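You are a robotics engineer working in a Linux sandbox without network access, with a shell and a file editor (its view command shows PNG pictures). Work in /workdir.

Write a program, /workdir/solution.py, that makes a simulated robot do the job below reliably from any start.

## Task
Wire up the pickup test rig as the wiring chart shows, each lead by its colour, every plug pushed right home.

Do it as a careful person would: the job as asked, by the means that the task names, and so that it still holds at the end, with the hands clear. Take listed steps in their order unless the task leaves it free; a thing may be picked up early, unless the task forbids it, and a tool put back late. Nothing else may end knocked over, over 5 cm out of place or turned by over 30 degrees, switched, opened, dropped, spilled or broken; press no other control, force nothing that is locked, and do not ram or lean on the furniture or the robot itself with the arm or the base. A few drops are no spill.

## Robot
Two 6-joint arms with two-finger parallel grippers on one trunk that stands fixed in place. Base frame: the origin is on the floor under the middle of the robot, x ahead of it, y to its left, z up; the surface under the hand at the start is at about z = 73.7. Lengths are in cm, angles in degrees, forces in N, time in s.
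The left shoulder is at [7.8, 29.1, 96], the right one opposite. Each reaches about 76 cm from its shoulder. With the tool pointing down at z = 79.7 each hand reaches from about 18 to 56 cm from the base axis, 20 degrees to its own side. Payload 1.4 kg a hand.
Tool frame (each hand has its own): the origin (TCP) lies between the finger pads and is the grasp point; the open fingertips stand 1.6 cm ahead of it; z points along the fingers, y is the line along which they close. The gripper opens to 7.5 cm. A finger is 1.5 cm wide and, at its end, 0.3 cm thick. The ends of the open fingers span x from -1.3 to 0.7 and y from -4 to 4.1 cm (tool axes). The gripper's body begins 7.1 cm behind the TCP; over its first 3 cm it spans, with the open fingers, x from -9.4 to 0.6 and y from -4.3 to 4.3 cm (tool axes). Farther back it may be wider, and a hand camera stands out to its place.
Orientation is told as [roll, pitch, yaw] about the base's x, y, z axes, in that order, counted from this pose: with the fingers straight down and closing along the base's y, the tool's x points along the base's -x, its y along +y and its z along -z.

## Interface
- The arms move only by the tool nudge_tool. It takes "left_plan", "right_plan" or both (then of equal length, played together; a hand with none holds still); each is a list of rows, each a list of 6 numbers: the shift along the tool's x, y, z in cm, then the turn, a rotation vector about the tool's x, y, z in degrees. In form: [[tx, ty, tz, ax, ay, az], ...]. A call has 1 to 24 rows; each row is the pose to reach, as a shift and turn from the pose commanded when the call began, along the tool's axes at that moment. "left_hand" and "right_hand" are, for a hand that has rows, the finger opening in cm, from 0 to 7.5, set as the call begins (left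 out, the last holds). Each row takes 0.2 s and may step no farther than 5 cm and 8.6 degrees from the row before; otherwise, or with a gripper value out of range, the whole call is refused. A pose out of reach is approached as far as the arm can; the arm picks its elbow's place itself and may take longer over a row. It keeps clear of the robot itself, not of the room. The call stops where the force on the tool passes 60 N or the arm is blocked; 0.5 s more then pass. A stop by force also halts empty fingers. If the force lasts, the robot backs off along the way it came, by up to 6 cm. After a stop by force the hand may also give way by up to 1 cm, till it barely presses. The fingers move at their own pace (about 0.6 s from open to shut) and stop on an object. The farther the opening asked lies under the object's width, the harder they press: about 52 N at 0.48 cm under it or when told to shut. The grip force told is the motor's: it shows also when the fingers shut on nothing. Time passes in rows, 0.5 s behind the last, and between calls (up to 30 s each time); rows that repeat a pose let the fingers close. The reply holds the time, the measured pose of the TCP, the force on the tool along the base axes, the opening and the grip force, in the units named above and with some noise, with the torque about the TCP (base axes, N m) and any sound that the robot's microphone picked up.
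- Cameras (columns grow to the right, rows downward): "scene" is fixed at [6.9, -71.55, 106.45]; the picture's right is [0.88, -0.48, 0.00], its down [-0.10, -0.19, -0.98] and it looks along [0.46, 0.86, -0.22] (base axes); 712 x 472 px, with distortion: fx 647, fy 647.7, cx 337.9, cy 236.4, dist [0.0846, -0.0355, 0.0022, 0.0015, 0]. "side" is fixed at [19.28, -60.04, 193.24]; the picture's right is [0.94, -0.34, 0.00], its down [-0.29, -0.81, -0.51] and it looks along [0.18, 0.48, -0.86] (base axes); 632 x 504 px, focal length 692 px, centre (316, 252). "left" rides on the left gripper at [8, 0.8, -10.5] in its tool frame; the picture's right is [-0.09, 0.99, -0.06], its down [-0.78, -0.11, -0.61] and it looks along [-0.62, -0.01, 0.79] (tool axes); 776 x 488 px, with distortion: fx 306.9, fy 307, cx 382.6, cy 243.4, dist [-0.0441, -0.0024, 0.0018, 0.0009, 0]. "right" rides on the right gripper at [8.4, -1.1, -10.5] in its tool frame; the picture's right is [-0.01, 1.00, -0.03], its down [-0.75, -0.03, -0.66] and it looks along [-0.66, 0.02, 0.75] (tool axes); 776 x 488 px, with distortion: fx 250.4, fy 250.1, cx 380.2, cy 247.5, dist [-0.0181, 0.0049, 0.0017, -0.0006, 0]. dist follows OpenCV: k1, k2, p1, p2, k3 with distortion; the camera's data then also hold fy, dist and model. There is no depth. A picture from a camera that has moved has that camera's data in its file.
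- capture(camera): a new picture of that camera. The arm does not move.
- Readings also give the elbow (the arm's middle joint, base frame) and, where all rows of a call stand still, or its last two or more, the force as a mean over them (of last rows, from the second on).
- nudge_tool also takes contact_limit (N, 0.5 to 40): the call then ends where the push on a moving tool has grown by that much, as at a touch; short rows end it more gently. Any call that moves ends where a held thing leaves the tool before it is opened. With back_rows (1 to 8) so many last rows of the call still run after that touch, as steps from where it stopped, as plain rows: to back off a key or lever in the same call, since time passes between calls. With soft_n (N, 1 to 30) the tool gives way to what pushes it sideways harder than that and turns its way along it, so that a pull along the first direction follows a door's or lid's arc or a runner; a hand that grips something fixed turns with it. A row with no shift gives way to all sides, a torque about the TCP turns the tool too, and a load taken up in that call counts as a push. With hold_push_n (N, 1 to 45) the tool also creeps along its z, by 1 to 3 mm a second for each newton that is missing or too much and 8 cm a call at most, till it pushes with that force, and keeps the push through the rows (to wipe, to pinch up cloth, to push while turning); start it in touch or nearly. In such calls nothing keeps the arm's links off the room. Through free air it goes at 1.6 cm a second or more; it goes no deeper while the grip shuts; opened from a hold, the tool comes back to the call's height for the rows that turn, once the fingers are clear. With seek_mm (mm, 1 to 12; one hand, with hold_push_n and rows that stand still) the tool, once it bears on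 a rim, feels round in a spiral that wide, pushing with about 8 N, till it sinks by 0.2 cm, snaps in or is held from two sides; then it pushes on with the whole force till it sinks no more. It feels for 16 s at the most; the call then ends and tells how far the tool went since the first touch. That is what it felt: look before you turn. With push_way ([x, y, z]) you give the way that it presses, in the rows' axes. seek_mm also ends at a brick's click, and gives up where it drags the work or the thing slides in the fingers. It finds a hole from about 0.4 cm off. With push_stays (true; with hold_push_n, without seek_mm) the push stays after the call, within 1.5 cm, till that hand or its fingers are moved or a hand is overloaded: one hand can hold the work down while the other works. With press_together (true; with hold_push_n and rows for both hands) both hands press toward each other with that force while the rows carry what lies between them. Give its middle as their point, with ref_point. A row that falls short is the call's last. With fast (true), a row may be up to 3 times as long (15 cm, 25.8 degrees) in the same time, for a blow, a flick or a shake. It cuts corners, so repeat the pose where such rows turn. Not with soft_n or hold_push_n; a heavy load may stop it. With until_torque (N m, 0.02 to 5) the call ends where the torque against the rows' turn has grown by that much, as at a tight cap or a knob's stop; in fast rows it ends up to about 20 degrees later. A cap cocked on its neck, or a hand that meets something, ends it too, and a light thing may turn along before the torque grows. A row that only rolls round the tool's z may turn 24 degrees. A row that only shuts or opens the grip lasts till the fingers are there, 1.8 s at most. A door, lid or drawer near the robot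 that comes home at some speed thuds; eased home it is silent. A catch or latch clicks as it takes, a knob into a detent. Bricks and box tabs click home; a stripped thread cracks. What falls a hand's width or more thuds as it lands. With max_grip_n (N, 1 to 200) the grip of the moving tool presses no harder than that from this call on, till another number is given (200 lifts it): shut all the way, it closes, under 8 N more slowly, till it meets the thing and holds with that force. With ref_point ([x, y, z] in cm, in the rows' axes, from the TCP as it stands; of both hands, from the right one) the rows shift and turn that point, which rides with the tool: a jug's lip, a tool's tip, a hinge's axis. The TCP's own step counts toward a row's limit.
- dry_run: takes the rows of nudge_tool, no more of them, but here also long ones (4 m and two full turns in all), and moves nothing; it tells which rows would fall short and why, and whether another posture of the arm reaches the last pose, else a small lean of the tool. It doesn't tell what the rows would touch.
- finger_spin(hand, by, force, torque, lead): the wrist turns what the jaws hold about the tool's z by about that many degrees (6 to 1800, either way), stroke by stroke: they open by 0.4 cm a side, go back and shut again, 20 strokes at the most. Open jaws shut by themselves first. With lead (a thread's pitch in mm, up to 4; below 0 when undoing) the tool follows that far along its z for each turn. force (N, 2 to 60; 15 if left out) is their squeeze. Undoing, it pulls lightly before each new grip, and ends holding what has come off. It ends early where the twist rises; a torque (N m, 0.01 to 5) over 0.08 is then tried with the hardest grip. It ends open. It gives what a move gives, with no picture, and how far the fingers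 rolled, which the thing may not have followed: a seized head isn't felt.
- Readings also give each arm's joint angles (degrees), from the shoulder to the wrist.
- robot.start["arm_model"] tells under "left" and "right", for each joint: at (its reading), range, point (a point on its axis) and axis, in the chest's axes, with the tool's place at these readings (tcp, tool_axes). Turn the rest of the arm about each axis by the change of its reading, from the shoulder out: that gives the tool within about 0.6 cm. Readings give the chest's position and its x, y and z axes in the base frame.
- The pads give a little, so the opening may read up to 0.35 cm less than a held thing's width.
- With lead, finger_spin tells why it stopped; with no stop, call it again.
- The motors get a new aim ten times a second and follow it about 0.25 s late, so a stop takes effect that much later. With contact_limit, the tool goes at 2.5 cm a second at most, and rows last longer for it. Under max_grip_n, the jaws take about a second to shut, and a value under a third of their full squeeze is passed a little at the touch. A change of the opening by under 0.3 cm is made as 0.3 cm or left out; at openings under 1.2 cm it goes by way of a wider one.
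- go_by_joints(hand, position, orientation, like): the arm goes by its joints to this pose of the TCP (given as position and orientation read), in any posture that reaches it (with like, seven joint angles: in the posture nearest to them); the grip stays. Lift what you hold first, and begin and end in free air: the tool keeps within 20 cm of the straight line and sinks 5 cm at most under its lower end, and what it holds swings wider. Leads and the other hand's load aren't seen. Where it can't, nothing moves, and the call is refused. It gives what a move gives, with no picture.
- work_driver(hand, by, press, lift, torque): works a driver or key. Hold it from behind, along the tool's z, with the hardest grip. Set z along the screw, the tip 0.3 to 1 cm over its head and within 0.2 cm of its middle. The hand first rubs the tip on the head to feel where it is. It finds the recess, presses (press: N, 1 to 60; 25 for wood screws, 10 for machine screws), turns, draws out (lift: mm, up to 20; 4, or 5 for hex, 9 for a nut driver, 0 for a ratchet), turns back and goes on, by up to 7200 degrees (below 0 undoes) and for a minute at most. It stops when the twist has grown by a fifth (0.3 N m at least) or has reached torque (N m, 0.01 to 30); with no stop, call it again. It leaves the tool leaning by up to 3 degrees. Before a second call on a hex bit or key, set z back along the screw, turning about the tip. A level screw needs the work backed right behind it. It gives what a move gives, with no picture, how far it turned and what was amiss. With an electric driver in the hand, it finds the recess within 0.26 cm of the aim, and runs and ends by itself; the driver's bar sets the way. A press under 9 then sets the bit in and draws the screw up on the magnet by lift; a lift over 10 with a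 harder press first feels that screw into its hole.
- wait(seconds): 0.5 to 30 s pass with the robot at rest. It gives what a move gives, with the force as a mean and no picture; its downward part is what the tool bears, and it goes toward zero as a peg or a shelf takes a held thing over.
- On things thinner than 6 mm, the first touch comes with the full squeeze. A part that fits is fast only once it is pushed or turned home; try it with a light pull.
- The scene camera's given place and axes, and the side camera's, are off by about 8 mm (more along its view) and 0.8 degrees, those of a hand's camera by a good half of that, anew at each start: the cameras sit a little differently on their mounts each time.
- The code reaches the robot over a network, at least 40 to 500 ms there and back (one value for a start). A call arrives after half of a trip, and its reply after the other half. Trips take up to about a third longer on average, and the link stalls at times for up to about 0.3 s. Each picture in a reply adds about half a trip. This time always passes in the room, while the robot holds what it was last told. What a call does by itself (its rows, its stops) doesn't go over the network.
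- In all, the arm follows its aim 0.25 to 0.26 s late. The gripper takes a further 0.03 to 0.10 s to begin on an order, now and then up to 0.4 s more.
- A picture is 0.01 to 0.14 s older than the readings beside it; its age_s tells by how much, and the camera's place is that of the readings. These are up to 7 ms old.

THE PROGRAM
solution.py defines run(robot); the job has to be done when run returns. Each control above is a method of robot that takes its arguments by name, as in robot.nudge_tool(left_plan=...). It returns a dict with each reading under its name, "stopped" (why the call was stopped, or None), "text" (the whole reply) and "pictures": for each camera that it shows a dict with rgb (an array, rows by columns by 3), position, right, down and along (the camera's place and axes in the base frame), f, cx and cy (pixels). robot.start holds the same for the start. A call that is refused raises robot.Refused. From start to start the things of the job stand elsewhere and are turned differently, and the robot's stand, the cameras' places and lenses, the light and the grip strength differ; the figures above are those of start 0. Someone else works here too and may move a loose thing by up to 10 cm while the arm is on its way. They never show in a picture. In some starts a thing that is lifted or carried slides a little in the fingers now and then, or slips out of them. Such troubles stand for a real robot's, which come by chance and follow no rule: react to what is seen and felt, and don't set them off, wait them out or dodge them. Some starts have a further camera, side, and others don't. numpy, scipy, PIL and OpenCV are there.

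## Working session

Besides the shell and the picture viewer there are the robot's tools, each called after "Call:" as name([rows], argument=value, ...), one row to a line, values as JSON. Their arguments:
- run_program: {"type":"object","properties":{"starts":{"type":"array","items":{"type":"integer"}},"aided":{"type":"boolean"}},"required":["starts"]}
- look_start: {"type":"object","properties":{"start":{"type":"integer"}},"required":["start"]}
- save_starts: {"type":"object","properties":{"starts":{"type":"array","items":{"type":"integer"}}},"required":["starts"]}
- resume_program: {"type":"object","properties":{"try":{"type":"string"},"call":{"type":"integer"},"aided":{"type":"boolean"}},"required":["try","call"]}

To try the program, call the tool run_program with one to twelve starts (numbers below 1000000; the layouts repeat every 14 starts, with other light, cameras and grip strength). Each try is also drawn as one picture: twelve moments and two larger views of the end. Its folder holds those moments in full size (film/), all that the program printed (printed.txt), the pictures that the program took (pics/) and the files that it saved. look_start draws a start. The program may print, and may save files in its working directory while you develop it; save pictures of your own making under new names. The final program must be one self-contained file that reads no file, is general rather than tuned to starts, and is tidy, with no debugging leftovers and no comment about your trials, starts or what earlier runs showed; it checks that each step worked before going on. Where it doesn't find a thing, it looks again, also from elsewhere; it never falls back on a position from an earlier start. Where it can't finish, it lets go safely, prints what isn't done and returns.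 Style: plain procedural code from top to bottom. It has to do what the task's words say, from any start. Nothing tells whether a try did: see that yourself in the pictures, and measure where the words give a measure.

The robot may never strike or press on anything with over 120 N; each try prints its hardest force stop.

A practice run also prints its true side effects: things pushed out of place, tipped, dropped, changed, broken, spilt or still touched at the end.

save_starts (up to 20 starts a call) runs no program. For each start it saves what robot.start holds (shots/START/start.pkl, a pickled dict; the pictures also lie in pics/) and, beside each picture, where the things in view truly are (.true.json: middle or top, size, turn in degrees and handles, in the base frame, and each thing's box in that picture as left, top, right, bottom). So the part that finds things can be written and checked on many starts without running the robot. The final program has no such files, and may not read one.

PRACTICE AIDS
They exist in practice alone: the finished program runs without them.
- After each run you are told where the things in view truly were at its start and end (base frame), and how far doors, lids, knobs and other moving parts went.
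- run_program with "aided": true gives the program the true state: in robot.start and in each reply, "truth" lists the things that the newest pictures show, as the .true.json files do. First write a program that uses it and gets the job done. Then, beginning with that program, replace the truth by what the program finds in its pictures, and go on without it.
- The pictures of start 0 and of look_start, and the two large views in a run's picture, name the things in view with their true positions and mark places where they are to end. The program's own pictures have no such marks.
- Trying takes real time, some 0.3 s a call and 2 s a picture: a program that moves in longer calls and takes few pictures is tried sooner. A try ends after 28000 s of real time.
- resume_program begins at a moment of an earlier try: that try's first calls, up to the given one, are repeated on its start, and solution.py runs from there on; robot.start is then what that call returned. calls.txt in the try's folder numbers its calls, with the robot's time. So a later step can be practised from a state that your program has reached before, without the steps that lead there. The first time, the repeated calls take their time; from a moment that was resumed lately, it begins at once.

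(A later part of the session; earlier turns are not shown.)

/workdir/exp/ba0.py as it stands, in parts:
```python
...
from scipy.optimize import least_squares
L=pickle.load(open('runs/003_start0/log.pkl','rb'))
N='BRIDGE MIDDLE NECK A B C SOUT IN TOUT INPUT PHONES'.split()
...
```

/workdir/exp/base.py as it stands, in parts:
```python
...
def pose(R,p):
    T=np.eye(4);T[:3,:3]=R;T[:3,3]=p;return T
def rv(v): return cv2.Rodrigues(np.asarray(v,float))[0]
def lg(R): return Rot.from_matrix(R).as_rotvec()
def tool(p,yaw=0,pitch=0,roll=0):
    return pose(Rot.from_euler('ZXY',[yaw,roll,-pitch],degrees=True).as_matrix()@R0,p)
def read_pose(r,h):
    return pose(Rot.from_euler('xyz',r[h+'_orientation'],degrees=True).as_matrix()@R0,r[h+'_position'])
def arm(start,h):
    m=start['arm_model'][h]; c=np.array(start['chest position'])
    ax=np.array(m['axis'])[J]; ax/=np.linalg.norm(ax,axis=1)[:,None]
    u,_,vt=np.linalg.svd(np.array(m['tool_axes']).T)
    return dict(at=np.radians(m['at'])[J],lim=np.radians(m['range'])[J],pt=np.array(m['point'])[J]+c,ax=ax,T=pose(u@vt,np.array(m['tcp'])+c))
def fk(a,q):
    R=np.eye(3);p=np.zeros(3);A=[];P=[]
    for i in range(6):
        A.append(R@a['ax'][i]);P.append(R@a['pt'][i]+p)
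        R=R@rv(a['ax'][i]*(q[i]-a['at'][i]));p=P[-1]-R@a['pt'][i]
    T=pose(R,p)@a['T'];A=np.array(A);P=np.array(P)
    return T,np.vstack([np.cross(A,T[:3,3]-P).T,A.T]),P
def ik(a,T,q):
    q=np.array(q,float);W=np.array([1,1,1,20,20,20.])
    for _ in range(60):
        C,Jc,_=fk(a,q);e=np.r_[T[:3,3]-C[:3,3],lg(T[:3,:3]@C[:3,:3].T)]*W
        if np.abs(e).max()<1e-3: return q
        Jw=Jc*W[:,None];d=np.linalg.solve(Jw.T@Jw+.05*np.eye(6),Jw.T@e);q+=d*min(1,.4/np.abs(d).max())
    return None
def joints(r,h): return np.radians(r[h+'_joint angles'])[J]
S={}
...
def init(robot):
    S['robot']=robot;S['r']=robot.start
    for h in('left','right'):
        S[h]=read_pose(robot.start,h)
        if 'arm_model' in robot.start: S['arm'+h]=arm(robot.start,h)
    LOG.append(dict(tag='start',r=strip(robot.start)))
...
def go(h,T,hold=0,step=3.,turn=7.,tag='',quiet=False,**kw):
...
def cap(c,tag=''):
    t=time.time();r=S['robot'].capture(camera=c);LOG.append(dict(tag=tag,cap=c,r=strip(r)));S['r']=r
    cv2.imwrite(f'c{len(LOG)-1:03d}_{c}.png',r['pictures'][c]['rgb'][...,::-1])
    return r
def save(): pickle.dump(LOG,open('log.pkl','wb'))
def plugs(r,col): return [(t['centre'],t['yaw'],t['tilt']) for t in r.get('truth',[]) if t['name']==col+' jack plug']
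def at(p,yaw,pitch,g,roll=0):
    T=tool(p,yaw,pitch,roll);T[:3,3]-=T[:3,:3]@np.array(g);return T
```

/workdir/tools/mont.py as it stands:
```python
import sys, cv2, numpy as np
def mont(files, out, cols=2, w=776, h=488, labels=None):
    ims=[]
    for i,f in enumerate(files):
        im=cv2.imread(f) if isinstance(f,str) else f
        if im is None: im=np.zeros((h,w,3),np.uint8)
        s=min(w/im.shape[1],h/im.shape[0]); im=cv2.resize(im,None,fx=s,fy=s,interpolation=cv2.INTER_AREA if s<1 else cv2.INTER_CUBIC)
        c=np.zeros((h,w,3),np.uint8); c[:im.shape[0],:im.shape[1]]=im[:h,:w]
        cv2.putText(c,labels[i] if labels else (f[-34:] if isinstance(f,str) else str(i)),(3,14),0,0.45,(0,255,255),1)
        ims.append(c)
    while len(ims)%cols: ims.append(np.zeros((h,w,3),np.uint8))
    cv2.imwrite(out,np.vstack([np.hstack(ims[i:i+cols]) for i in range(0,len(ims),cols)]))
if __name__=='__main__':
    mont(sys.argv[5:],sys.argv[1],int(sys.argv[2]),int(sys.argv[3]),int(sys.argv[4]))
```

View /workdir/view/a.png

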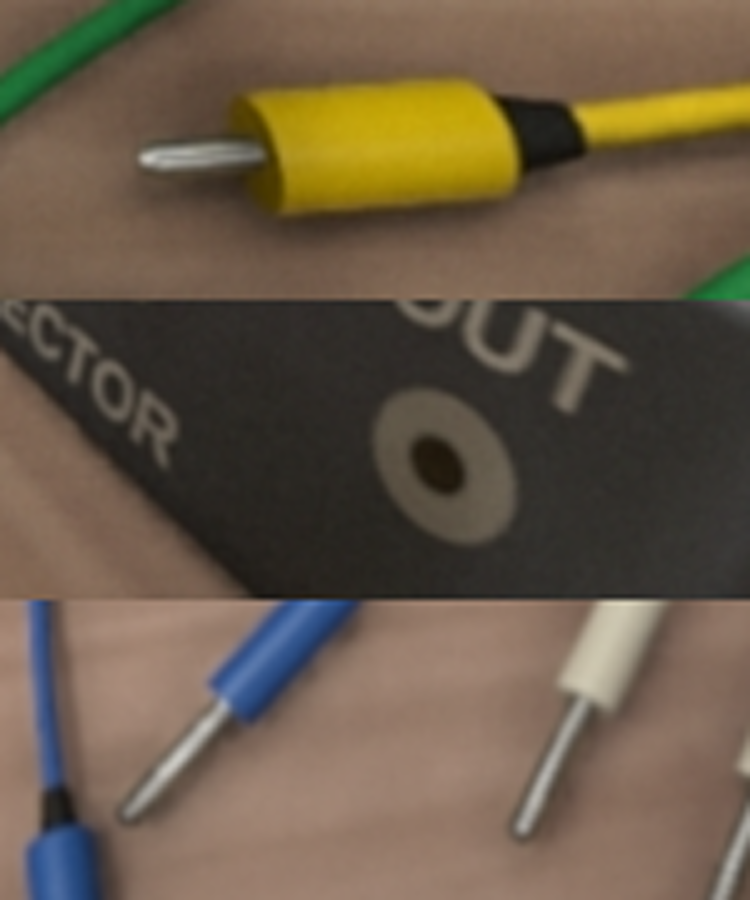

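```bash
cd /workdir/runs/004_start0; cat > ../../tools/crop.py <<'E'
import sys,cv2
sys.path.insert(0,'/workdir/tools')
from mont import mont
# crop.py cols w h zoom files (upright crops around the fingertips)
cols,w,h,z=int(sys.argv[1]),int(sys.argv[2]),int(sys.argv[3]),float(sys.argv[4]);fs=sys.argv[5:]
ims=[]
for f in fs:
    c=(390,285)
    if '@' in f: f,c=f.split('@');c=tuple(map(int,c.split(',')))
    ims.append(cv2.getRectSubPix(cv2.imread(f)[::-1,::-1].copy(),(w,h),c))
mont(ims,'/workdir/view/a.png',cols,int(w*z),int(h*z),[f[-22:] for f in fs])
E
python3 ../../tools/crop.py 3 260 180 2.2 c004_right.png c011_right.png c013_right.png c023_right.png c020_left.png c024_left.png; python3 -c "
import pickle
L=pickle.load(open('log.pkl','rb'))
print(L[18]['r']['text'])"
```

```text
time_s: 22.8
left_position: [43.73, 14.28, 90.73]
left_orientation: [-0.7, -18.6, -65.1]
left_force: [-2.2, 0.1, -0.7]
left_torque: [0.0, -0.01, 0.02]
left_gripper_width: 7.49
left_gripper_force: 0.1
left_joint angles: [21.3, 26.3, 0.0, 87.9, 52.6, 76.7, -42.4]
left_elbow: [18.81, 24.99, 119.71]
left hand out of reach, approached as far as the arm can: row 11 (row 11: the arm would meet the other arm; short by 1.2 cm and 5.0 degrees)
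right_position: [44.45, -0.28, 80.23]
right_orientation: [0.4, -25.1, 5.2]
right_force: [-0.8, -0.8, -0.1]
right_torque: [0.02, 0.0, 0.01]
right_gripper_width: 0.97
right_gripper_force: 52.0
right_joint angles: [39.6, 44.4, 0.0, 84.7, 29.5, 103.5, 31.8]
right_elbow: [21.8, -16.92, 114.8]
left joints allow a turn about the tool's z of: [20.0, 0.0]
chest position: [-0.0, 0.01, 95.98]
chest axes: [[1.0, 0.0, -0.0001], [0.0, 1.0, 0.0], [0.0001, 0.0, 1.0]]
```

View /workdir/view/a.png

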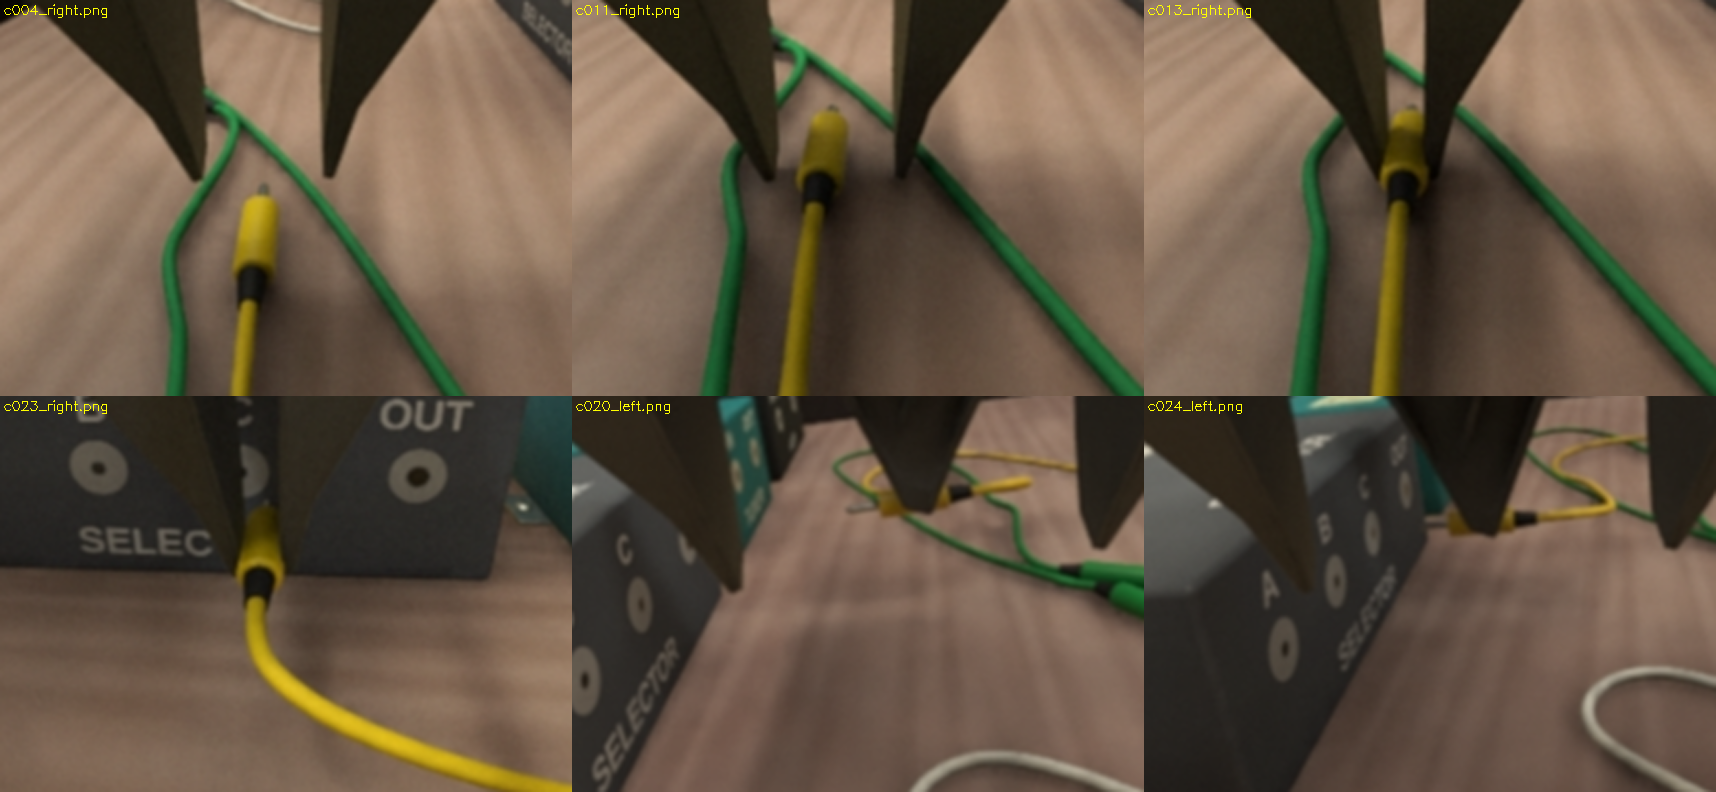

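```bash
cd /workdir; cat exp/base.py - > solution.py <<'E'
def run(robot):
    init(robot);print(robot.start.keys())
    try:
        g=[-.1,0,1.2];h='right'
        S[h]=at([50,4.7,78],2,25,g)
        n=np.array([np.cos(np.radians(5)),np.sin(np.radians(5)),0]);sock=np.array([54.94,5.14,77.8])
        def mine(r): return max(plugs(r,'yellow'),key=lambda p:p[0][0])
        def rep(r):
            q=joints(r,h);qc=ik(S['arm'+h],S[h],q);Jc=fk(S['arm'+h],q)[1]
            tau=Jc.T@np.r_[np.array(r[h+'_force'])/100,r[h+'_torque']]
            print('     ',mine(r),'dq',np.degrees(qc-q).round(1),'tau',tau.round(2),[l for l in r['text'].split('\n') if 'sound' in l or 'hear' in l])
        r=go(h,S[h])
        for gap in (1.2,.6,.5,.5,.5):
            T=S[h].copy();T[:3,3]+=(sock-n*(2.6+gap)-mine(r)[0])*.9;r=go(h,T);rep(r)
        cap(h);cap('left')
        for k in range(14):
            T=S[h].copy();T[:3,3]+=n*.4;r=go(h,T);rep(r)
            if k in (3,8,13): cap(h);cap('left')
    finally: save()
E
```

```text
(no output)
```

Call:
resume_program(try="runs/004_start0", call=24, aided=true)

```text
start 0: the program crashed; ended at 37 s after 10 calls; force stops 0; side effects: rig yellow lead b is still touched; picture: runs/005_start0/film.png
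truly, at the start (base frame, cm): red lead middle [31.8, 39.2, 74.1]; red jack plug middle [21.1, 37.9, 74.3], turned 91.0 degrees; red jack plug middle [23.0, 42.3, 74.2], turned 79.0 degrees; yellow lead middle [42.3, -24.1, 74.1]; yellow jack plug middle [33.5, -13.1, 74.2], turned 55.0 degrees; yellow jack plug middle [43.2, -10.6, 74.2], turned 9.0 degrees; green lead middle [45.6, -15.2, 74.0]; green jack plug middle [37.1, -1.6, 74.2], turned -116.0 degrees; green jack plug middle [36.6, 1.2, 74.2], turned 39.0 degrees; blue lead middle [38.1, 32.4, 74.5]; blue jack plug middle [30.6, 29.5, 74.4], turned 48.0 degrees; blue jack plug middle [25.2, 32.5, 74.4], turned 107.0 degrees; white lead middle [38.9, 13.9, 74.1]; white jack plug middle [28.0, 18.2, 74.4], turned 61.0 degrees; white jack plug middle [30.1, 21.9, 74.4], turned 60.0 degrees
truly, at the end (base frame, cm): red lead middle [31.8, 39.2, 74.1]; red jack plug middle [21.1, 37.9, 74.3], turned 91.0 degrees; red jack plug middle [23.0, 42.3, 74.2], turned 79.0 degrees; yellow lead middle [44.4, -12.0, 74.9]; yellow jack plug middle [32.4, -12.0, 74.2], turned 26.0 degrees; yellow jack plug middle [51.8, 5.1, 77.6], turned -84.0 degrees; green lead middle [45.9, -15.0, 74.0]; green jack plug middle [37.1, -1.6, 74.2], turned -116.0 degrees; green jack plug middle [36.6, 1.2, 74.2], turned 39.0 degrees; blue lead middle [38.1, 32.4, 74.5]; blue jack plug middle [30.6, 29.5, 74.4], turned 48.0 degrees; blue jack plug middle [25.2, 32.5, 74.4], turned 107.0 degrees; white lead middle [38.9, 13.9, 74.1]; white jack plug middle [28.0, 18.2, 74.4], turned 61.0 degrees; white jack plug middle [30.1, 21.9, 74.4], turned 60.0 degrees; wiring chart middle [78.9, -3.0, 86.0], turned -85.0 degrees
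ue', 'right_gripper_width', 'right_gripper_force', 'right_joint angles', 'right_elbow', 'chest position', 'chest axes', 'taken', 'truth', 'pictures', 'arm_model'])
 right t 29.1 cmd [49.4   4.68 79.05] err [-0.07 -0.25  0.26] [0.1 0.1 0. ] F [-1.1, -1.7, -0.9] w 0.97 None [] 1.0s
 right t 30.1 cmd [50.08  5.77 79.14] err [-0.03 -0.31  0.05] [-0.   0.3  0.1] F [-1.4, -2.4, -0.6] w 0.97 None [] 2.0s
      ([51.1, 4.6, 77.6], -85.0, 89) dq [ 0.3  0.7 -1.2  0.3  0.2  0.3] tau [-0.52  0.78  0.88  0.67  0.16 -0.15] []
 right t 31.0 cmd [50.67  6.   79.32] err [-0.08 -0.2   0.18] [0.1 0.1 0. ] F [-1.2, -1.1, 1.5] w 0.97 None [] 2.1s
      ([51.5, 5.0, 77.8], -85.0, 90) dq [ 0.2  1.2 -2.1  0.9  0.2  0.1] tau [-0.03 -0.59 -0.08  0.29  0.05 -0.07] []
 right t 32.0 cmd [50.99  5.88 79.32] err [-0.01 -0.18  0.24] [-0.   0.1 -0.2] F [-1.4, -1.1, -0.6] w 0.97 None [] 1.7s
      ([51.6, 5.1, 77.8], -85.0, 89) dq [ 0.1  0.7 -0.9  0.1  0.  -0.1] tau [-0.01  0.6   0.59  0.43 -0.02 -0.03] []
 right t 33.0 cmd [51.21  5.68 79.32] err [-0.03 -0.08  0.18] [-0.   0.1 -0.2] F [-1.4, -0.6, 0.7] w 0.97 None [] 1.6s
      ([51.6, 5.1, 77.7], -85.0, 89) dq [ 0.   0.3 -0.3 -0.1 -0.1 -0.2] tau [ 0.25 -0.17  0.11  0.29 -0.03 -0.05] []
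 right t 33.9 cmd [51.44  5.47 79.41] err [-0.04 -0.01  0.17] [-0.1 -0.  -0.1] F [-1.0, -1.2, -0.4] w 0.97 None [] 1.5s
      ([51.7, 5.1, 77.8], -85.0, 89) dq [-0.1  0.1  0.2 -0.4 -0.2 -0.2] tau [-0.19  0.45  0.46  0.36  0.05 -0.05] []
 right t 35.8 cmd [51.84  5.51 79.41] err [ 0.08 -0.16  0.18] [-0.2 -0.1 -0.3] F [-1.8, -1.2, 0.3] w 0.97 None [] 2.2s
      ([51.7, 5.1, 77.7], -85.0, 89) dq [ 0.1 -0.3  1.  -0.8 -0.3 -0.1] tau [ 0.08  0.17  0.36  0.48 -0.   -0.04] []
 right t 36.8 cmd [52.24  5.54 79.41] err [-0.26 -0.04  0.1 ] [-0.1 -0.1 -0. ] F [0.1, -0.1, 0.3] w 0.97 None [] 1.9s
Traceback (most recent call last):
  File "solution.py", line 83, in run
    T=S[h].copy();T[:3,3]+=n*.4;r=go(h,T);rep(r)
                                          ~~~^^^
  File "solution.py", line 77, in rep
    print('     ',mine(r),'dq',np.degrees(qc-q).round(1),'tau',tau.round(2),[l for l in r['text'].split('\n') if 'sound' in l or 'hear' in l])
                                          ~~^~
TypeError: unsupported operand type(s) for -: 'NoneType' and 'float'
```

```bash
cd /workdir/runs/005_start0; ls c*;  python3 ../../tools/crop.py 2 200 180 4 c007_right.png c008_left.png@400,215; python3 -c "
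import pickle
L=pickle.load(open('log.pkl','rb'))
for l in L:
    if 'h' in l: print(l['r']['right_position'],l['r']['right_joint angles'],[t['centre'] for t in l['r']['truth'] if t['name']=='yellow jack plug'][1])
"
```

```text
c007_right.png
c008_left.png
calls.txt
[49.33, 4.43, 79.31] [40.4, 63.3, 0.0, 51.1, 45.5, 105.0, 35.6] [50.4, 3.6, 77.7]
[50.05, 5.46, 79.19] [40.7, 68.7, 0.0, 40.6, 50.9, 105.2, 36.0] [51.1, 4.6, 77.6]
[50.59, 5.8, 79.5] [40.6, 71.6, 0.0, 34.4, 54.0, 105.1, 35.9] [51.5, 5.0, 77.8]
[50.98, 5.7, 79.56] [40.3, 73.2, 0.0, 31.0, 55.8, 105.2, 35.8] [51.6, 5.1, 77.8]
[51.18, 5.6, 79.5] [40.1, 73.8, 0.0, 30.0, 56.2, 105.2, 35.6] [51.6, 5.1, 77.7]
[51.4, 5.46, 79.58] [39.9, 74.3, 0.0, 28.8, 56.8, 105.2, 35.3] [51.7, 5.1, 77.8]
[51.92, 5.35, 79.59] [39.5, 78.1, 0.0, 21.1, 60.6, 105.2, 35.0] [51.7, 5.1, 77.7]
[51.98, 5.5, 79.51] [39.5, 80.3, 0.0, 16.8, 62.6, 105.1, 34.8] [51.8, 5.1, 77.6]
```

View /workdir/view/a.png

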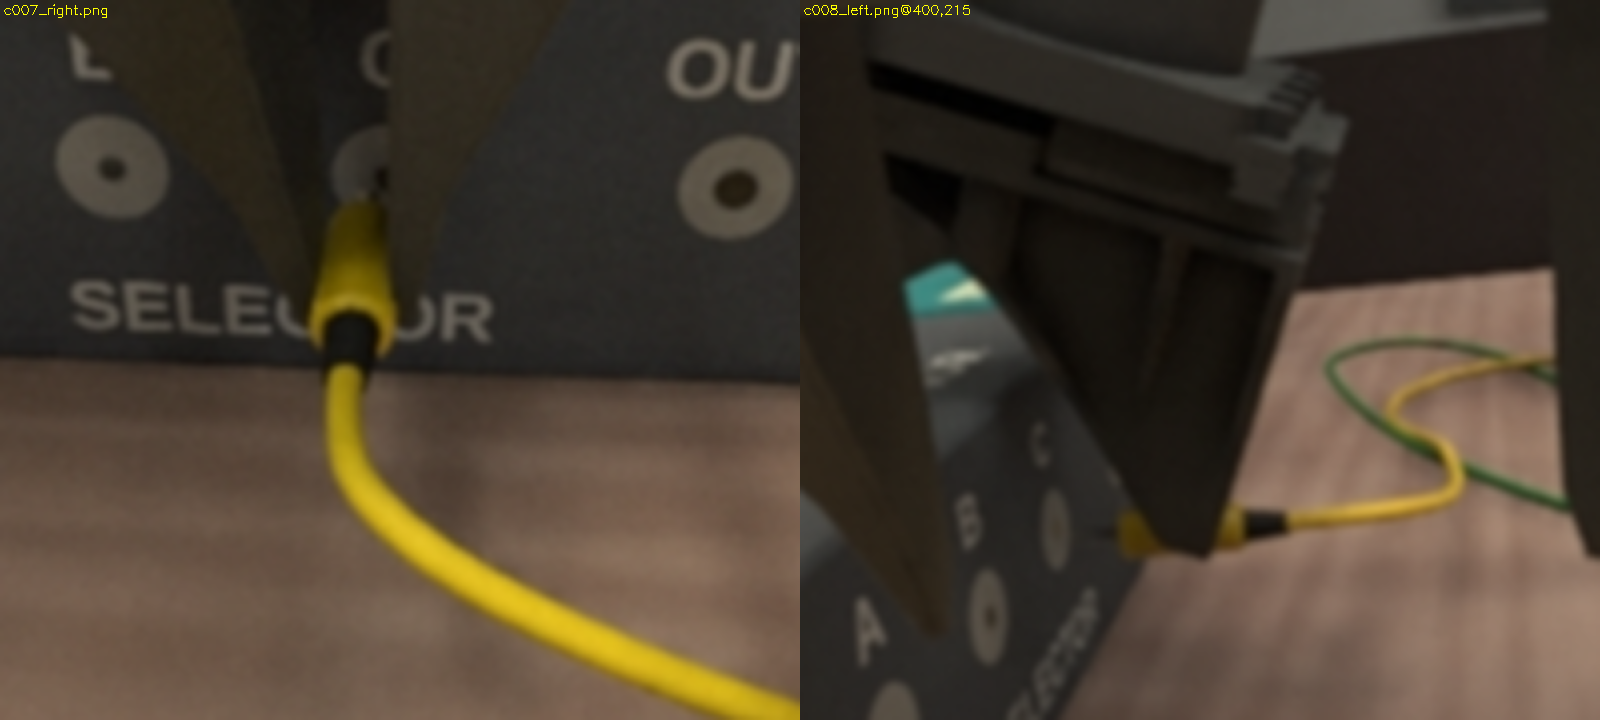

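```bash
cd /workdir; cat exp/base.py - > solution.py <<'E'
def run(robot):
    init(robot)
    try:
        h='left';a=S['arm'+h]
        go('right',tool([28,-35,98]))
        T=tool([38,15,87],-10,28);r=go(h,T);q0=ik(a,T,joints(r,h));cap(h,'ref')
        for j in range(6):
            for d in (3,2.2,1.4,0,-3,-2.2,-1.4,0):
                q=q0.copy();q[j]+=np.radians(d);go(h,fk(a,q)[0],quiet=True,step=1.5);cap(h,f'j{j}')
        rng=np.random.default_rng(1)
        for k in range(22):
            while True:
                p=[rng.uniform(30,42),rng.uniform(-5,45),rng.uniform(84,95)]
                T=tool(p,(12-p[1])*1.2+rng.uniform(-35,35),rng.uniform(0,38),rng.uniform(-12,12));q=ik(a,T,q0)
                if q is not None and q[2]>.7: break
            r=go(h,T,quiet=True);cap(h,'far')
            if 'reach' in r['text']: S[h]=read_pose(r,h)
    finally: save()
E
```

```text
(no output)
```

Call:
run_program(starts=[0,1,8,13], aided=true)

```text
start 0: the program ran to its end; ended at 138 s after 143 calls; force stops 0; side effects: none; picture: runs/006_start0/film.png
truly, at the start (base frame, cm): red lead middle [31.8, 39.2, 74.1]; red jack plug middle [21.1, 37.9, 74.3], turned 91.0 degrees; red jack plug middle [23.0, 42.3, 74.2], turned 79.0 degrees; yellow lead middle [42.3, -24.1, 74.1]; yellow jack plug middle [33.5, -13.1, 74.2], turned 55.0 degrees; yellow jack plug middle [43.2, -10.6, 74.2], turned 9.0 degrees; green lead middle [45.6, -15.2, 74.0]; green jack plug middle [37.1, -1.6, 74.2], turned -116.0 degrees; green jack plug middle [36.6, 1.2, 74.2], turned 39.0 degrees; blue lead middle [38.1, 32.4, 74.5]; blue jack plug middle [30.6, 29.5, 74.4], turned 48.0 degrees; blue jack plug middle [25.2, 32.5, 74.4], turned 107.0 degrees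; white lead middle [38.9, 13.9, 74.1]; white jack plug middle [28.0, 18.2, 74.4], turned 61.0 degrees; white jack plug middle [30.1, 21.9, 74.4], turned 60.0 degrees
truly, at the end (base frame, cm): red lead middle [31.8, 39.2, 74.1]; red jack plug middle [21.1, 37.9, 74.3], turned 91.0 degrees; red jack plug middle [23.0, 42.3, 74.2], turned 79.0 degrees; yellow lead middle [42.3, -24.1, 74.1]; yellow jack plug middle [33.5, -13.1, 74.2], turned 55.0 degrees; yellow jack plug middle [43.2, -10.6, 74.2], turned 9.0 degrees; green lead middle [45.6, -15.2, 74.0]; green jack plug middle [37.1, -1.6, 74.2], turned -116.0 degrees; green jack plug middle [36.6, 1.2, 74.2], turned 39.0 degrees; blue lead middle [38.1, 32.4, 74.5]; blue jack plug middle [30.6, 29.5, 74.4], turned 48.0 degrees; blue jack plug middle [25.2, 32.5, 74.4], turned 107.0 degrees; white lead middle [38.9, 13.9, 74.1]; white jack plug middle [28.0, 18.2, 74.4], turned 61.0 degrees; white jack plug middle [30.1, 21.9, 74.4], turned 60.0 degrees
 right t 2.8 cmd [ 28. -35.  98.] err [-0.22 -0.04  0.04] [-0.1  0.1 -0.2] F [0.7, 0.4, -0.5] w 7.49 None [] 2.4s
 left t 4.9 cmd [38. 15. 87.] err [ 0.09 -0.15  0.32] [-0.5 -0.1  0.1] F [0.9, -0.3, 1.3] w 7.49 None [] 1.5s

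start 1: the program ran to its end; ended at 122 s after 143 calls; force stops 0; side effects: none; picture: runs/006_start1/film.png
truly, at the start (base frame, cm): red lead middle [32.2, 42.2, 75.2]; red jack plug middle [22.5, 38.4, 75.2], turned 98.0 degrees; red jack plug middle [22.4, 42.7, 75.2], turned 100.0 degrees; yellow lead middle [24.5, -10.6, 75.0]; yellow jack plug middle [22.5, -0.9, 75.2], turned -67.0 degrees; yellow jack plug middle [27.4, 4.7, 75.2], turned 6.0 degrees; green lead middle [31.6, -24.5, 74.9]; green jack plug middle [22.7, -6.8, 75.2], turned -119.0 degrees; green jack plug middle [35.8, -8.9, 75.2], turned 1.0 degrees; blue lead middle [36.4, 29.0, 75.4]; blue jack plug middle [22.2, 28.2, 75.3], turned 90.0 degrees; blue jack plug middle [29.8, 36.1, 75.3], turned 81.0 degrees; white lead middle [35.6, 25.5, 75.3]; white jack plug middle [25.7, 18.2, 75.3], turned 119.0 degrees; white jack plug middle [24.0, 24.5, 75.3], turned 103.0 degrees; cream pickup box middle [30.6, 59.3, 76.3], turned -53.0 degrees
truly, at the end (base frame, cm): red lead middle [32.2, 42.2, 75.2]; red jack plug middle [22.5, 38.4, 75.2], turned 98.0 degrees; red jack plug middle [22.4, 42.7, 75.2], turned 100.0 degrees; yellow lead middle [24.5, -10.6, 75.0]; yellow jack plug middle [22.5, -0.9, 75.2], turned -67.0 degrees; yellow jack plug middle [27.4, 4.7, 75.2], turned 6.0 degrees; green lead middle [31.6, -24.5, 74.9]; green jack plug middle [22.7, -6.8, 75.2], turned -119.0 degrees; green jack plug middle [35.8, -8.9, 75.2], turned 1.0 degrees; blue lead middle [36.4, 29.0, 75.4]; blue jack plug middle [22.2, 28.2, 75.3], turned 90.0 degrees; blue jack plug middle [29.8, 36.1, 75.3], turned 81.0 degrees; white lead middle [35.6, 25.5, 75.3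]; white jack plug middle [25.7, 18.2, 75.3], turned 119.0 degrees; white jack plug middle [24.0, 24.5, 75.3], turned 103.0 degrees; wiring chart middle [73.5, -7.9, 88.9], turned -94.0 degrees
 right t 2.7 cmd [ 28. -35.  98.] err [-0.24  0.06 -0.03] [-0.7  0.3  0.1] F [-1.1, -0.5, -0.5] w 7.5 None [] 1.8s
 left t 4.6 cmd [38. 15. 87.] err [-0.01  0.13  0.24] [-0.2 -0.1  0.2] F [-0.5, -0.2, 1.0] w 7.5 None [] 1.2s

start 8: the program ran to its end; ended at 131 s after 143 calls; force stops 0; side effects: none; picture: runs/006_start8/film.png
truly, at the start (base frame, cm): red lead middle [36.7, 53.8, 75.4]; red jack plug middle [28.1, 50.4, 75.3], turned 94.0 degrees; red jack plug middle [26.3, 52.7, 75.3], turned 99.0 degrees; yellow lead middle [39.6, -4.0, 75.0]; yellow jack plug middle [29.6, 6.2, 75.3], turned 30.0 degrees; yellow jack plug middle [33.1, 8.1, 75.3], turned 34.0 degrees; green lead middle [27.2, -4.6, 75.0]; green jack plug middle [19.8, 11.9, 75.3], turned -136.0 degrees; green jack plug middle [18.9, 6.5, 75.3], turned -29.0 degrees; blue lead middle [35.4, 39.6, 76.2]; blue jack plug middle [31.9, 42.2, 75.5], turned -77.0 degrees; blue jack plug middle [24.2, 45.9, 75.4], turned -158.0 degrees; white lead middle [35.5, 25.1, 75.3]; white jack plug middle [25.3, 23.7, 75.4], turned 68.0 degrees; white jack plug middle [23.3, 31.3, 75.4], turned 77.0 degrees
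truly, at the end (base frame, cm): red lead middle [36.7, 53.8, 75.4]; red jack plug middle [28.1, 50.4, 75.3], turned 94.0 degrees; red jack plug middle [26.3, 52.7, 75.3], turned 99.0 degrees; yellow lead middle [39.6, -4.0, 75.0]; yellow jack plug middle [29.6, 6.2, 75.3], turned 30.0 degrees; yellow jack plug middle [33.1, 8.1, 75.3], turned 34.0 degrees; green lead middle [27.2, -4.6, 75.0]; green jack plug middle [19.8, 11.9, 75.3], turned -136.0 degrees; green jack plug middle [18.9, 6.5, 75.3], turned -29.0 degrees; blue lead middle [35.4, 39.6, 76.2]; blue jack plug middle [31.9, 42.2, 75.5], turned -77.0 degrees; blue jack plug middle [24.2, 45.9, 75.4], turned -158.0 degrees; white lead middle [35.5, 25.1, 75.3]; white jack plug middle [25.3, 23.7, 75.4], turned 68.0 degrees; white jack plug middle [23.3, 31.3, 75.4], turned 77.0 degrees; wiring chart middle [72.7, 8.1, 88.0], turned -92.0 degrees
 right t 2.0 cmd [ 28. -35.  98.] err [ 0.12  0.19 -0.04] [ 0.1 -0.2  0. ] F [-0.4, 0.2, 0.5] w 7.5 None [] 1.3s
 left t 4.2 cmd [38. 15. 87.] err [ 0.07 -0.07  0.19] [-0.3 -0.2 -0. ] F [-0.3, -0.4, 0.1] w 7.5 None [] 1.6s

start 13: the program ran to its end; ended at 115 s after 143 calls; force stops 0; side effects: none; picture: runs/006_start13/film.png
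truly, at the start (base frame, cm): red lead middle [40.4, 52.7, 74.0]; red jack plug middle [34.5, 51.4, 73.8], turned 133.0 degrees; red jack plug middle [29.3, 51.3, 73.8], turned 72.0 degrees; yellow lead middle [25.3, -19.1, 73.6]; yellow jack plug middle [20.6, -9.3, 73.8], turned 20.0 degrees; yellow jack plug middle [34.3, -4.1, 73.8], turned -36.0 degrees; green lead middle [28.5, -16.0, 73.6]; green jack plug middle [23.0, 1.4, 73.8], turned 13.0 degrees; green jack plug middle [26.9, 2.2, 73.8], turned 13.0 degrees; blue lead middle [32.5, 44.0, 73.7]; blue jack plug middle [21.1, 42.0, 74.0], turned 94.0 degrees; blue jack plug middle [20.8, 46.0, 74.0], turned 93.0 degrees; white lead middle [39.6, 35.4, 74.1]; white jack plug middle [28.3, 29.1, 74.0], turned 100.0 degrees; white jack plug middle [28.3, 38.1, 74.0], turned 98.0 degrees
truly, at the end (base frame, cm): red lead middle [40.4, 52.7, 74.0]; red jack plug middle [34.5, 51.4, 73.8], turned 133.0 degrees; red jack plug middle [29.3, 51.3, 73.8], turned 72.0 degrees; yellow lead middle [25.3, -19.1, 73.6]; yellow jack plug middle [20.6, -9.3, 73.8], turned 20.0 degrees; yellow jack plug middle [34.3, -4.1, 73.8], turned -36.0 degrees; green lead middle [28.5, -16.0, 73.6]; green jack plug middle [23.0, 1.4, 73.8], turned 13.0 degrees; green jack plug middle [26.9, 2.2, 73.8], turned 13.0 degrees; blue lead middle [32.5, 44.0, 73.7]; blue jack plug middle [21.1, 42.0, 74.0], turned 94.0 degrees; blue jack plug middle [20.8, 46.0, 74.0], turned 93.0 degrees; white lead middle [39.6, 35.4, 74.1]; white jack plug middle [28.3, 29.1, 74.0], turned 100.0 degrees; white jack plug middle [28.3, 38.1, 74.0], turned 98.0 degrees; wiring chart middle [72.1, 10.6, 86.7], turned -86.0 degrees
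 right t 3.1 cmd [ 28. -35.  98.] err [-0.06 -0.01  0.06] [-0.6  0.2  0.1] F [-1.2, 0.4, -0.4] w 7.5 None [] 2.2s
 left t 4.9 cmd [38. 15. 87.] err [-0.15 -0.1   0.48] [-0.1 -0.1  0.3] F [-0.5, -0.3, -0.1] w 7.5 None [] 1.3s
```

```bash
ls /workdir/runs
```

```text
002_start2
003_start0
004_start0
005_start0
006_start0
006_start1
006_start13
006_start8
```

```bash
cd /workdir; cat > exp/sfm.py <<'E'
exec(open('exp/base.py').read())
import sys,scipy.sparse as sp,scipy.sparse.linalg as spl
run=sys.argv[1];L=pickle.load(open(run+'/log.pkl','rb'))
V=[];last=None
for i,l in enumerate(L):
    if 'h' in l: last=l
    if 'cap' in l:
        c=l['r']['pictures'][l['cap']];V.append(dict(i=i,tag=l['tag'],c=c,r=last['r'],cmd=last['cmd'],g=cv2.imread(f"{run}/c{i:03d}_{l['cap']}.png",0)))
c=V[0]['c'];K=np.array([[c['f'],0,c['cx']],[0,c['fy'],c['cy']],[0,0,1]])
mx=np.max([cv2.blur(v['g'],(5,5)) for v in V],0);mask=cv2.erode((mx>95).astype(np.uint8),np.ones((13,13)))
sift=cv2.SIFT_create(1500,contrastThreshold=.02,enable_precise_upscale=True)
for v in V:
    k,d=sift.detectAndCompute(v['g'],mask);v['d']=d;v['u']=cv2.undistortPoints(np.array([p.pt for p in k])[:,None],K,c['dist'])[:,0]
    cc=v['c'];u,_,vt=np.linalg.svd(np.array([cc['right'],cc['down'],cc['along']]).T);v['T0']=pose(u@vt,cc['position'])
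par={}
def find(a):
    while par.setdefault(a,a)!=a: par[a]=par[par[a]];a=par[a]
    return a
bf=cv2.BFMatcher();far=[i for i,v in enumerate(V) if v['tag']=='far']
for i,j in [(0,j) for j in range(1,len(V))]+[(i,j) for i in far for j in far if i<j]:
    m=[a for a,b in bf.knnMatch(V[i]['d'],V[j]['d'],2) if a.distance<.7*b.distance]
    if len(m)<12: continue
    A=V[i]['u'][[a.queryIdx for a in m]];B=V[j]['u'][[a.trainIdx for a in m]]
    E,ok=cv2.findEssentialMat(A,B,np.eye(3),cv2.RANSAC,.999,1/c['f'])
    for a,o in zip(m,ok[:,0]):
        if o: par[find((i,a.queryIdx))]=find((j,a.trainIdx))
tr={}
for a in list(par): tr.setdefault(find(a),[]).append(a)
tr=[t for t in tr.values() if len(t)>=3 and len({a[0] for a in t})==len(t) and sum(a[0] in far for a in t)>=1]
P=[];O=[]
for t in tr:
    A=np.zeros((3,3));b=np.zeros(3)
    for i,k in t:
        d=V[i]['T0'][:3,:3]@np.r_[V[i]['u'][k],1];d/=np.linalg.norm(d);M=np.eye(3)-np.outer(d,d);A+=M;b+=M@V[i]['T0'][:3,3]
    p=np.linalg.solve(A,b)
    if np.linalg.eigvalsh(A)[0]<.02 or min(((p-V[i]['T0'][:3,3])@V[i]['T0'][:3,2]) for i,k in t)<8: continue
    O+=[(i,len(P),*V[i]['u'][k]) for i,k in t];P.append(p)
P=np.array(P);O=np.array(O);ci=O[:,0].astype(int);pi=O[:,1].astype(int);T=np.array([v['T0'] for v in V]);T0=T.copy();n=len(V)
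def sk(v):
    z=0*v[:,0];return np.stack([z,-v[:,2],v[:,1],v[:,2],z,-v[:,0],-v[:,1],v[:,0],z],1).reshape(-1,3,3)
for it in range(30):
    R=T[ci,:3,:3];D=P[pi]-T[ci,:3,3];X=np.einsum('ni,nij->nj',D,R);e=(X[:,:2]/X[:,2:]-O[:,2:])*c['f']
    Jp=np.zeros((len(X),2,3));Jp[:,0,0]=Jp[:,1,1]=1/X[:,2];Jp[:,:,2]=-X[:,:2]/X[:,2:]**2;Jp=Jp@R.transpose(0,2,1)*c['f']
    s=max(.5,10*.7**it);w=3/np.sqrt(1+(e**2).sum(1)/s**2)
    Jb=np.concatenate([-Jp,Jp@sk(D),Jp],2)*w[:,None,None]
    cols=np.concatenate([ci[:,None]*6+np.arange(6),n*6+pi[:,None]*3+np.arange(3)],1)
    Jm=sp.csr_matrix((Jb.ravel(),(np.repeat(np.arange(2*len(X)),9),np.repeat(cols,2,0).ravel())))
    pw=np.r_[np.tile([1/9]*3+[25]*3,n),np.full(P.size,1e-3)]
    pe=np.r_[np.concatenate([np.r_[T[i,:3,3]-T0[i,:3,3],lg(T[i,:3,:3]@T0[i,:3,:3].T)] for i in range(n)]),np.zeros(P.size)]
    d=spl.spsolve((Jm.T@Jm+sp.diags(pw)).tocsc(),-(Jm.T@(e*w[:,None]).ravel()+pw*pe))
    for i in range(n): T[i,:3,3]+=d[6*i:6*i+3];T[i,:3,:3]=rv(d[6*i+3:6*i+6])@T[i,:3,:3]
    P+=d[6*n:].reshape(-1,3)
ee=np.linalg.norm(e,axis=1);cnt=np.bincount(ci[ee<1],minlength=n)
print(run,len(P),np.median(ee),cnt[far],cnt[:49].min())
pickle.dump(dict(T=T,T0=T0,P=P,cnt=cnt,V=[{k:v[k] for k in('i','tag','r','cmd','c')} for v in V],start=L[0]['r']),open(run+'/sfm.pkl','wb'))
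E
for s in 0 1 8 13; do python3 exp/sfm.py runs/006_start$s; done
cat > exp/play.py <<'E'
exec(open('exp/base.py').read())
import sys
from scipy.optimize import least_squares
np.set_printoptions(suppress=True,linewidth=200,precision=2)
for s in (0,1,8,13):
    D=pickle.load(open(f'runs/006_start{s}/sfm.pkl','rb'));h='left';a=arm(D['start'],h);V=D['V']
    Q=np.array([ik(a,read_pose(v['r'],h),joints(v['r'],h)) for v in V])
    print('start',s,'ik-vs-joints',np.degrees(np.abs(Q-[joints(v['r'],h) for v in V]).max(0)))
    X=np.linalg.inv(read_pose(V[0]['r'],h))@D['T0'][0]
    idx=[i for i in range(len(V)) if D['cnt'][i]>25]
    def dq(x,i):
        T=D['T'][i].copy();T[:3,3]=(T[:3,3]-[35,15,90])*(1+x[6]);T=pose(rv(x[3:6]),x[:3]+[35,15,90])@T@np.linalg.inv(X@pose(rv(x[10:13]),x[7:10]))
        C,Jc,_=fk(a,Q[i]+x[13:19]);return np.linalg.solve(Jc,np.r_[T[:3,3]-C[:3,3],lg(T[:3,:3]@C[:3,:3].T)])
    f=lambda x:np.r_[np.degrees([dq(x,i)*(1 if V[i]['tag']=='far' else .4) for i in idx]).ravel()/.3,x[7:10]/1,x[10:13]/.1,x[13:19]/.1]
    r=least_squares(f,np.zeros(19));x=r.x
    print(' world',x[:3],np.degrees(x[3:6]),x[6],'cam',x[7:10],np.degrees(x[10:13]),'off',np.degrees(x[13:]))
    E=np.degrees([dq(x,i) for i in range(len(V))])
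    for j in range(6):
        ii=[i for i,v in enumerate(V) if v['tag']==f'j{j}'];print(' j',j,np.degrees(Q[ii,j]-Q[0,j]),'->',E[ii,j])
    print(' far std',E[[i for i in idx if V[i]['tag']=='far']].std(0))
E
python3 exp/play.py
```

```text
runs/006_start0 1001 0.1588306800478631 [132 177  62 218  83 127 143 266 142 167 139 229 196  77 217 141 128 183
 144 263  97 143] 165
runs/006_start1 845 0.20682665011731927 [217 110  72 127  42 111  92 230 242 151 118 214 105  59 131  73 155  83
  80 206  85 106] 51
runs/006_start8 888 0.20191394617910033 [155 212  53 161  79 114 175 186 115 119 107 145 207  38 214 181 107 106
 191 130  52 123] 79
runs/006_start13 917 0.1897238586222092 [ 96 239  83 167  86  97 161 182  99 104  95 138 226  68 177 197 112 156
 182 124 108  97] 108
start 0 ik-vs-joints [0.1  0.11 0.19 0.19 0.1  0.09]
 world [ 0.82  0.22 -0.25] [-0.17 -2.1   0.72] 0.017562869419749452 cam [ 0.24  0.29 -0.25] [-0.    0.61 -1.04] off [-0.    0.49  0.99 -3.65  1.13 -0.35]
 j 0 [ 2.97  2.43  1.54  0.15 -2.7  -2.32 -1.63 -0.18] -> [-0.13  0.09  0.17  0.14  0.15 -0.18  0.02 -0.18]
 j 1 [ 2.95  3.14  1.91  0.57 -2.72 -2.51 -1.6  -0.28] -> [-0.05  0.05  0.11  0.02  0.05 -0.04 -0.01 -0.05]
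 j 2 [ 3.31  3.2   2.23  0.64 -2.41 -2.24 -0.96  0.22] -> [ 0.01 -0.02  0.02 -0.03 -0.04 -0.04  0.01  0.01]
 j 3 [ 1.95  1.69  1.25  0.01 -3.36 -2.86 -2.29 -0.88] -> [ 0.    0.09  0.03 -0.28  0.09  0.05  0.24  0.11]
 j 4 [ 2.91  2.59  2.04  0.63 -2.02 -2.03 -1.46  0.16] -> [-0.08  0.01 -0.11 -0.1   0.04 -0.02  0.06 -0.09]
 j 5 [ 2.38  2.15  1.74  0.09 -2.88 -2.53 -1.94 -0.42] -> [-0.04 -0.03 -0.01  0.07  0.02 -0.   -0.03 -0.02]
 far std [0.1  0.11 0.11 0.11 0.1  0.08]
start 1 ik-vs-joints [0.1  0.12 0.15 0.18 0.12 0.16]
 world [ 0.47 -0.72 -0.24] [-1.69  1.23  1.43] -0.012345485232532321 cam [-0.09  0.45  0.62] [ 0.5   0.93 -0.91] off [ 0.    0.56  0.32 -0.89 -1.67  1.71]
 j 0 [ 2.94  2.62  1.84  0.35 -2.49 -2.15 -1.35  0.17] -> [-0.18  0.17  0.09  0.17  0.24 -0.1  -0.16 -0.11]
 j 1 [ 2.95  2.9   2.26  0.69 -2.17 -2.17 -1.15  0.19] -> [ 0.    0.05 -0.01  0.03 -0.05 -0.02 -0.04 -0.04]
 j 2 [ 3.02  2.78  1.85  0.14 -2.5  -2.18 -1.32 -0.03] -> [-0.01 -0.18 -0.06 -0.03 -0.    0.08 -0.    0.02]
 j 3 [ 2.46  1.93  1.57 -0.05 -2.81 -2.55 -2.09 -0.93] -> [ 0.07  0.08 -0.06  0.08 -0.11  0.01 -0.09  0.17]
 j 4 [ 2.94  2.56  1.94  0.77 -2.55 -2.41 -1.63 -0.07] -> [-0.08  0.    0.09  0.04  0.17  0.01 -0.1   0.  ]
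 j 5 [ 2.71  2.05  1.65  0.4  -2.93 -2.41 -1.47 -0.33] -> [-0.01  0.09  0.1   0.11  0.15  0.01 -0.07 -0.05]
 far std [0.12 0.11 0.09 0.11 0.11 0.11]
start 8 ik-vs-joints [0.08 0.18 0.19 0.17 0.11 0.11]
 world [1.14 0.29 0.26] [-0.12 -3.4   0.51] 0.03000293123645037 cam [ 0.33  0.26 -0.78] [-0.45  1.26 -0.87] off [-0.    0.77  0.21 -4.07  1.2  -0.96]
 j 0 [ 2.88  2.6   1.54  0.16 -2.73 -2.24 -1.58 -0.08] -> [-0.26 -0.    0.04  0.01  0.04 -0.25 -0.21 -0.29]
 j 1 [ 2.77  2.89  2.11  0.63 -2.28 -2.3  -1.44  0.01] -> [ 0.04 -0.01 -0.03  0.07 -0.01  0.01 -0.04 -0.1 ]
 j 2 [ 3.09  2.8   1.77  0.36 -2.59 -2.34 -1.48 -0.07] -> [ 0.1  -0.08  0.04 -0.07  0.16  0.07 -0.08 -0.02]
 j 3 [ 2.56  2.62  1.66  0.1  -2.93 -2.59 -1.68 -0.2 ] -> [0.05 0.01 0.06 0.06 0.05 0.02 0.02 0.  ]
 j 4 [ 2.98  2.36  2.06  0.16 -2.21 -2.16 -1.59 -0.1 ] -> [-0.19 -0.21 -0.12 -0.07 -0.16 -0.23 -0.25 -0.11]
 j 5 [ 2.61  2.43  1.77  0.14 -2.65 -2.21 -1.76 -0.12] -> [-0.13 -0.03 -0.11  0.04 -0.03 -0.11  0.1  -0.12]
 far std [0.11 0.14 0.2  0.13 0.13 0.12]
start 13 ik-vs-joints [0.12 0.13 0.14 0.15 0.1  0.16]
 world [-1.66  0.44 -0.28] [-0.11  4.53 -0.32] -0.038197803720338076 cam [0.07 0.04 0.55] [-0.07  0.25 -0.2 ] off [-0.   -0.27  0.5   4.25 -2.23  0.01]
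 j 0 [ 2.71  2.38  1.48  0.11 -3.02 -2.67 -1.99 -0.54] -> [-0.24  0.18  0.17  0.13  0.2  -0.17 -0.19 -0.17]
 j 1 [ 3.35  3.42  2.77  1.47 -1.91 -1.67 -0.92  0.57] -> [ 0.08  0.01  0.02 -0.07 -0.04 -0.05  0.18 -0.07]
 j 2 [ 3.16  2.63  1.94  0.7  -2.55 -2.18 -1.15  0.27] -> [ 0.02 -0.   -0.   -0.01  0.01 -0.01 -0.05  0.04]
 j 3 [ 1.35  1.55  1.04 -0.39 -3.9  -3.77 -2.98 -1.61] -> [0.25 0.02 0.04 0.06 0.09 0.03 0.03 0.1 ]
 j 4 [ 2.46  1.93  1.58  0.21 -2.99 -2.57 -1.92 -0.78] -> [-0.1   0.06 -0.04  0.05  0.14 -0.02 -0.08 -0.07]
 j 5 [ 2.16  2.18  1.17 -0.35 -3.35 -3.01 -1.87 -0.63] -> [-0.02 -0.1  -0.04  0.08  0.03  0.05 -0.07 -0.04]
 far std [0.11 0.09 0.12 0.15 0.11 0.1 ]
```

```bash
cd /workdir; cat exp/base.py - > solution.py <<'E'
def run(robot):
    init(robot);np.set_printoptions(suppress=True)
    try:
        g=[-.1,0,1.2];h='right';th=35
        def mine(r): return max(plugs(r,'yellow'),key=lambda p:p[0][0])
        def rep(r):
            q=joints(r,h);qc=ik(S['arm'+h],S[h],q);Jc=fk(S['arm'+h],q)[1];M=read_pose(r,h)
            tau=Jc.T@np.r_[np.array(r[h+'_force'])/100,r[h+'_torque']];m=mine(r)
            print('cmd',S[h][:3,3].round(1),'e',(M[:3,3]-S[h][:3,3]).round(1),'true',m,'d',(m[0]-M[:3,3]-M[:3,:3]@g).round(1),'F',r[h+'_force'],'dq',np.degrees(qc-q).round(1),'tau',tau.round(1),[l for l in r['text'].split('\n') if 'sound' in l or 'hear' in l])
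        go(h,at([43.1,-10.9,82],96,th,g),grip=3.0)
        go(h,at([43.1,-10.9,75],96,th,g))
        go(h,at([43.1,-10.9,73.9],96,th,g))
        r=go(h,S[h],grip=0,hold=4);cap(h)
        r=go(h,at([43.1,-10.7,80],96,th,g))
        r=go(h,at([46,0,78],2,th,g));rep(r)
        a=S['arm'+h];q0=ik(a,S[h],joints(r,h))
        for d in (2,1.5,1,.5,0,-1,-2,-1.5,-1,-.5,0):
            q=q0.copy();q[0]+=np.radians(d);rep(go(h,fk(a,q)[0],quiet=True))
        print('push')
        for x in list(np.arange(49,56,.5))+[54,53,52,51,50,49]:
            rep(go(h,at([x,2.5+(x-49)*.09,78],2,th,g),quiet=True))
        go(h,at([49.5,5.5,78],2,th,g));cap(h)
    finally: save()
E
```

```text
(no output)
```

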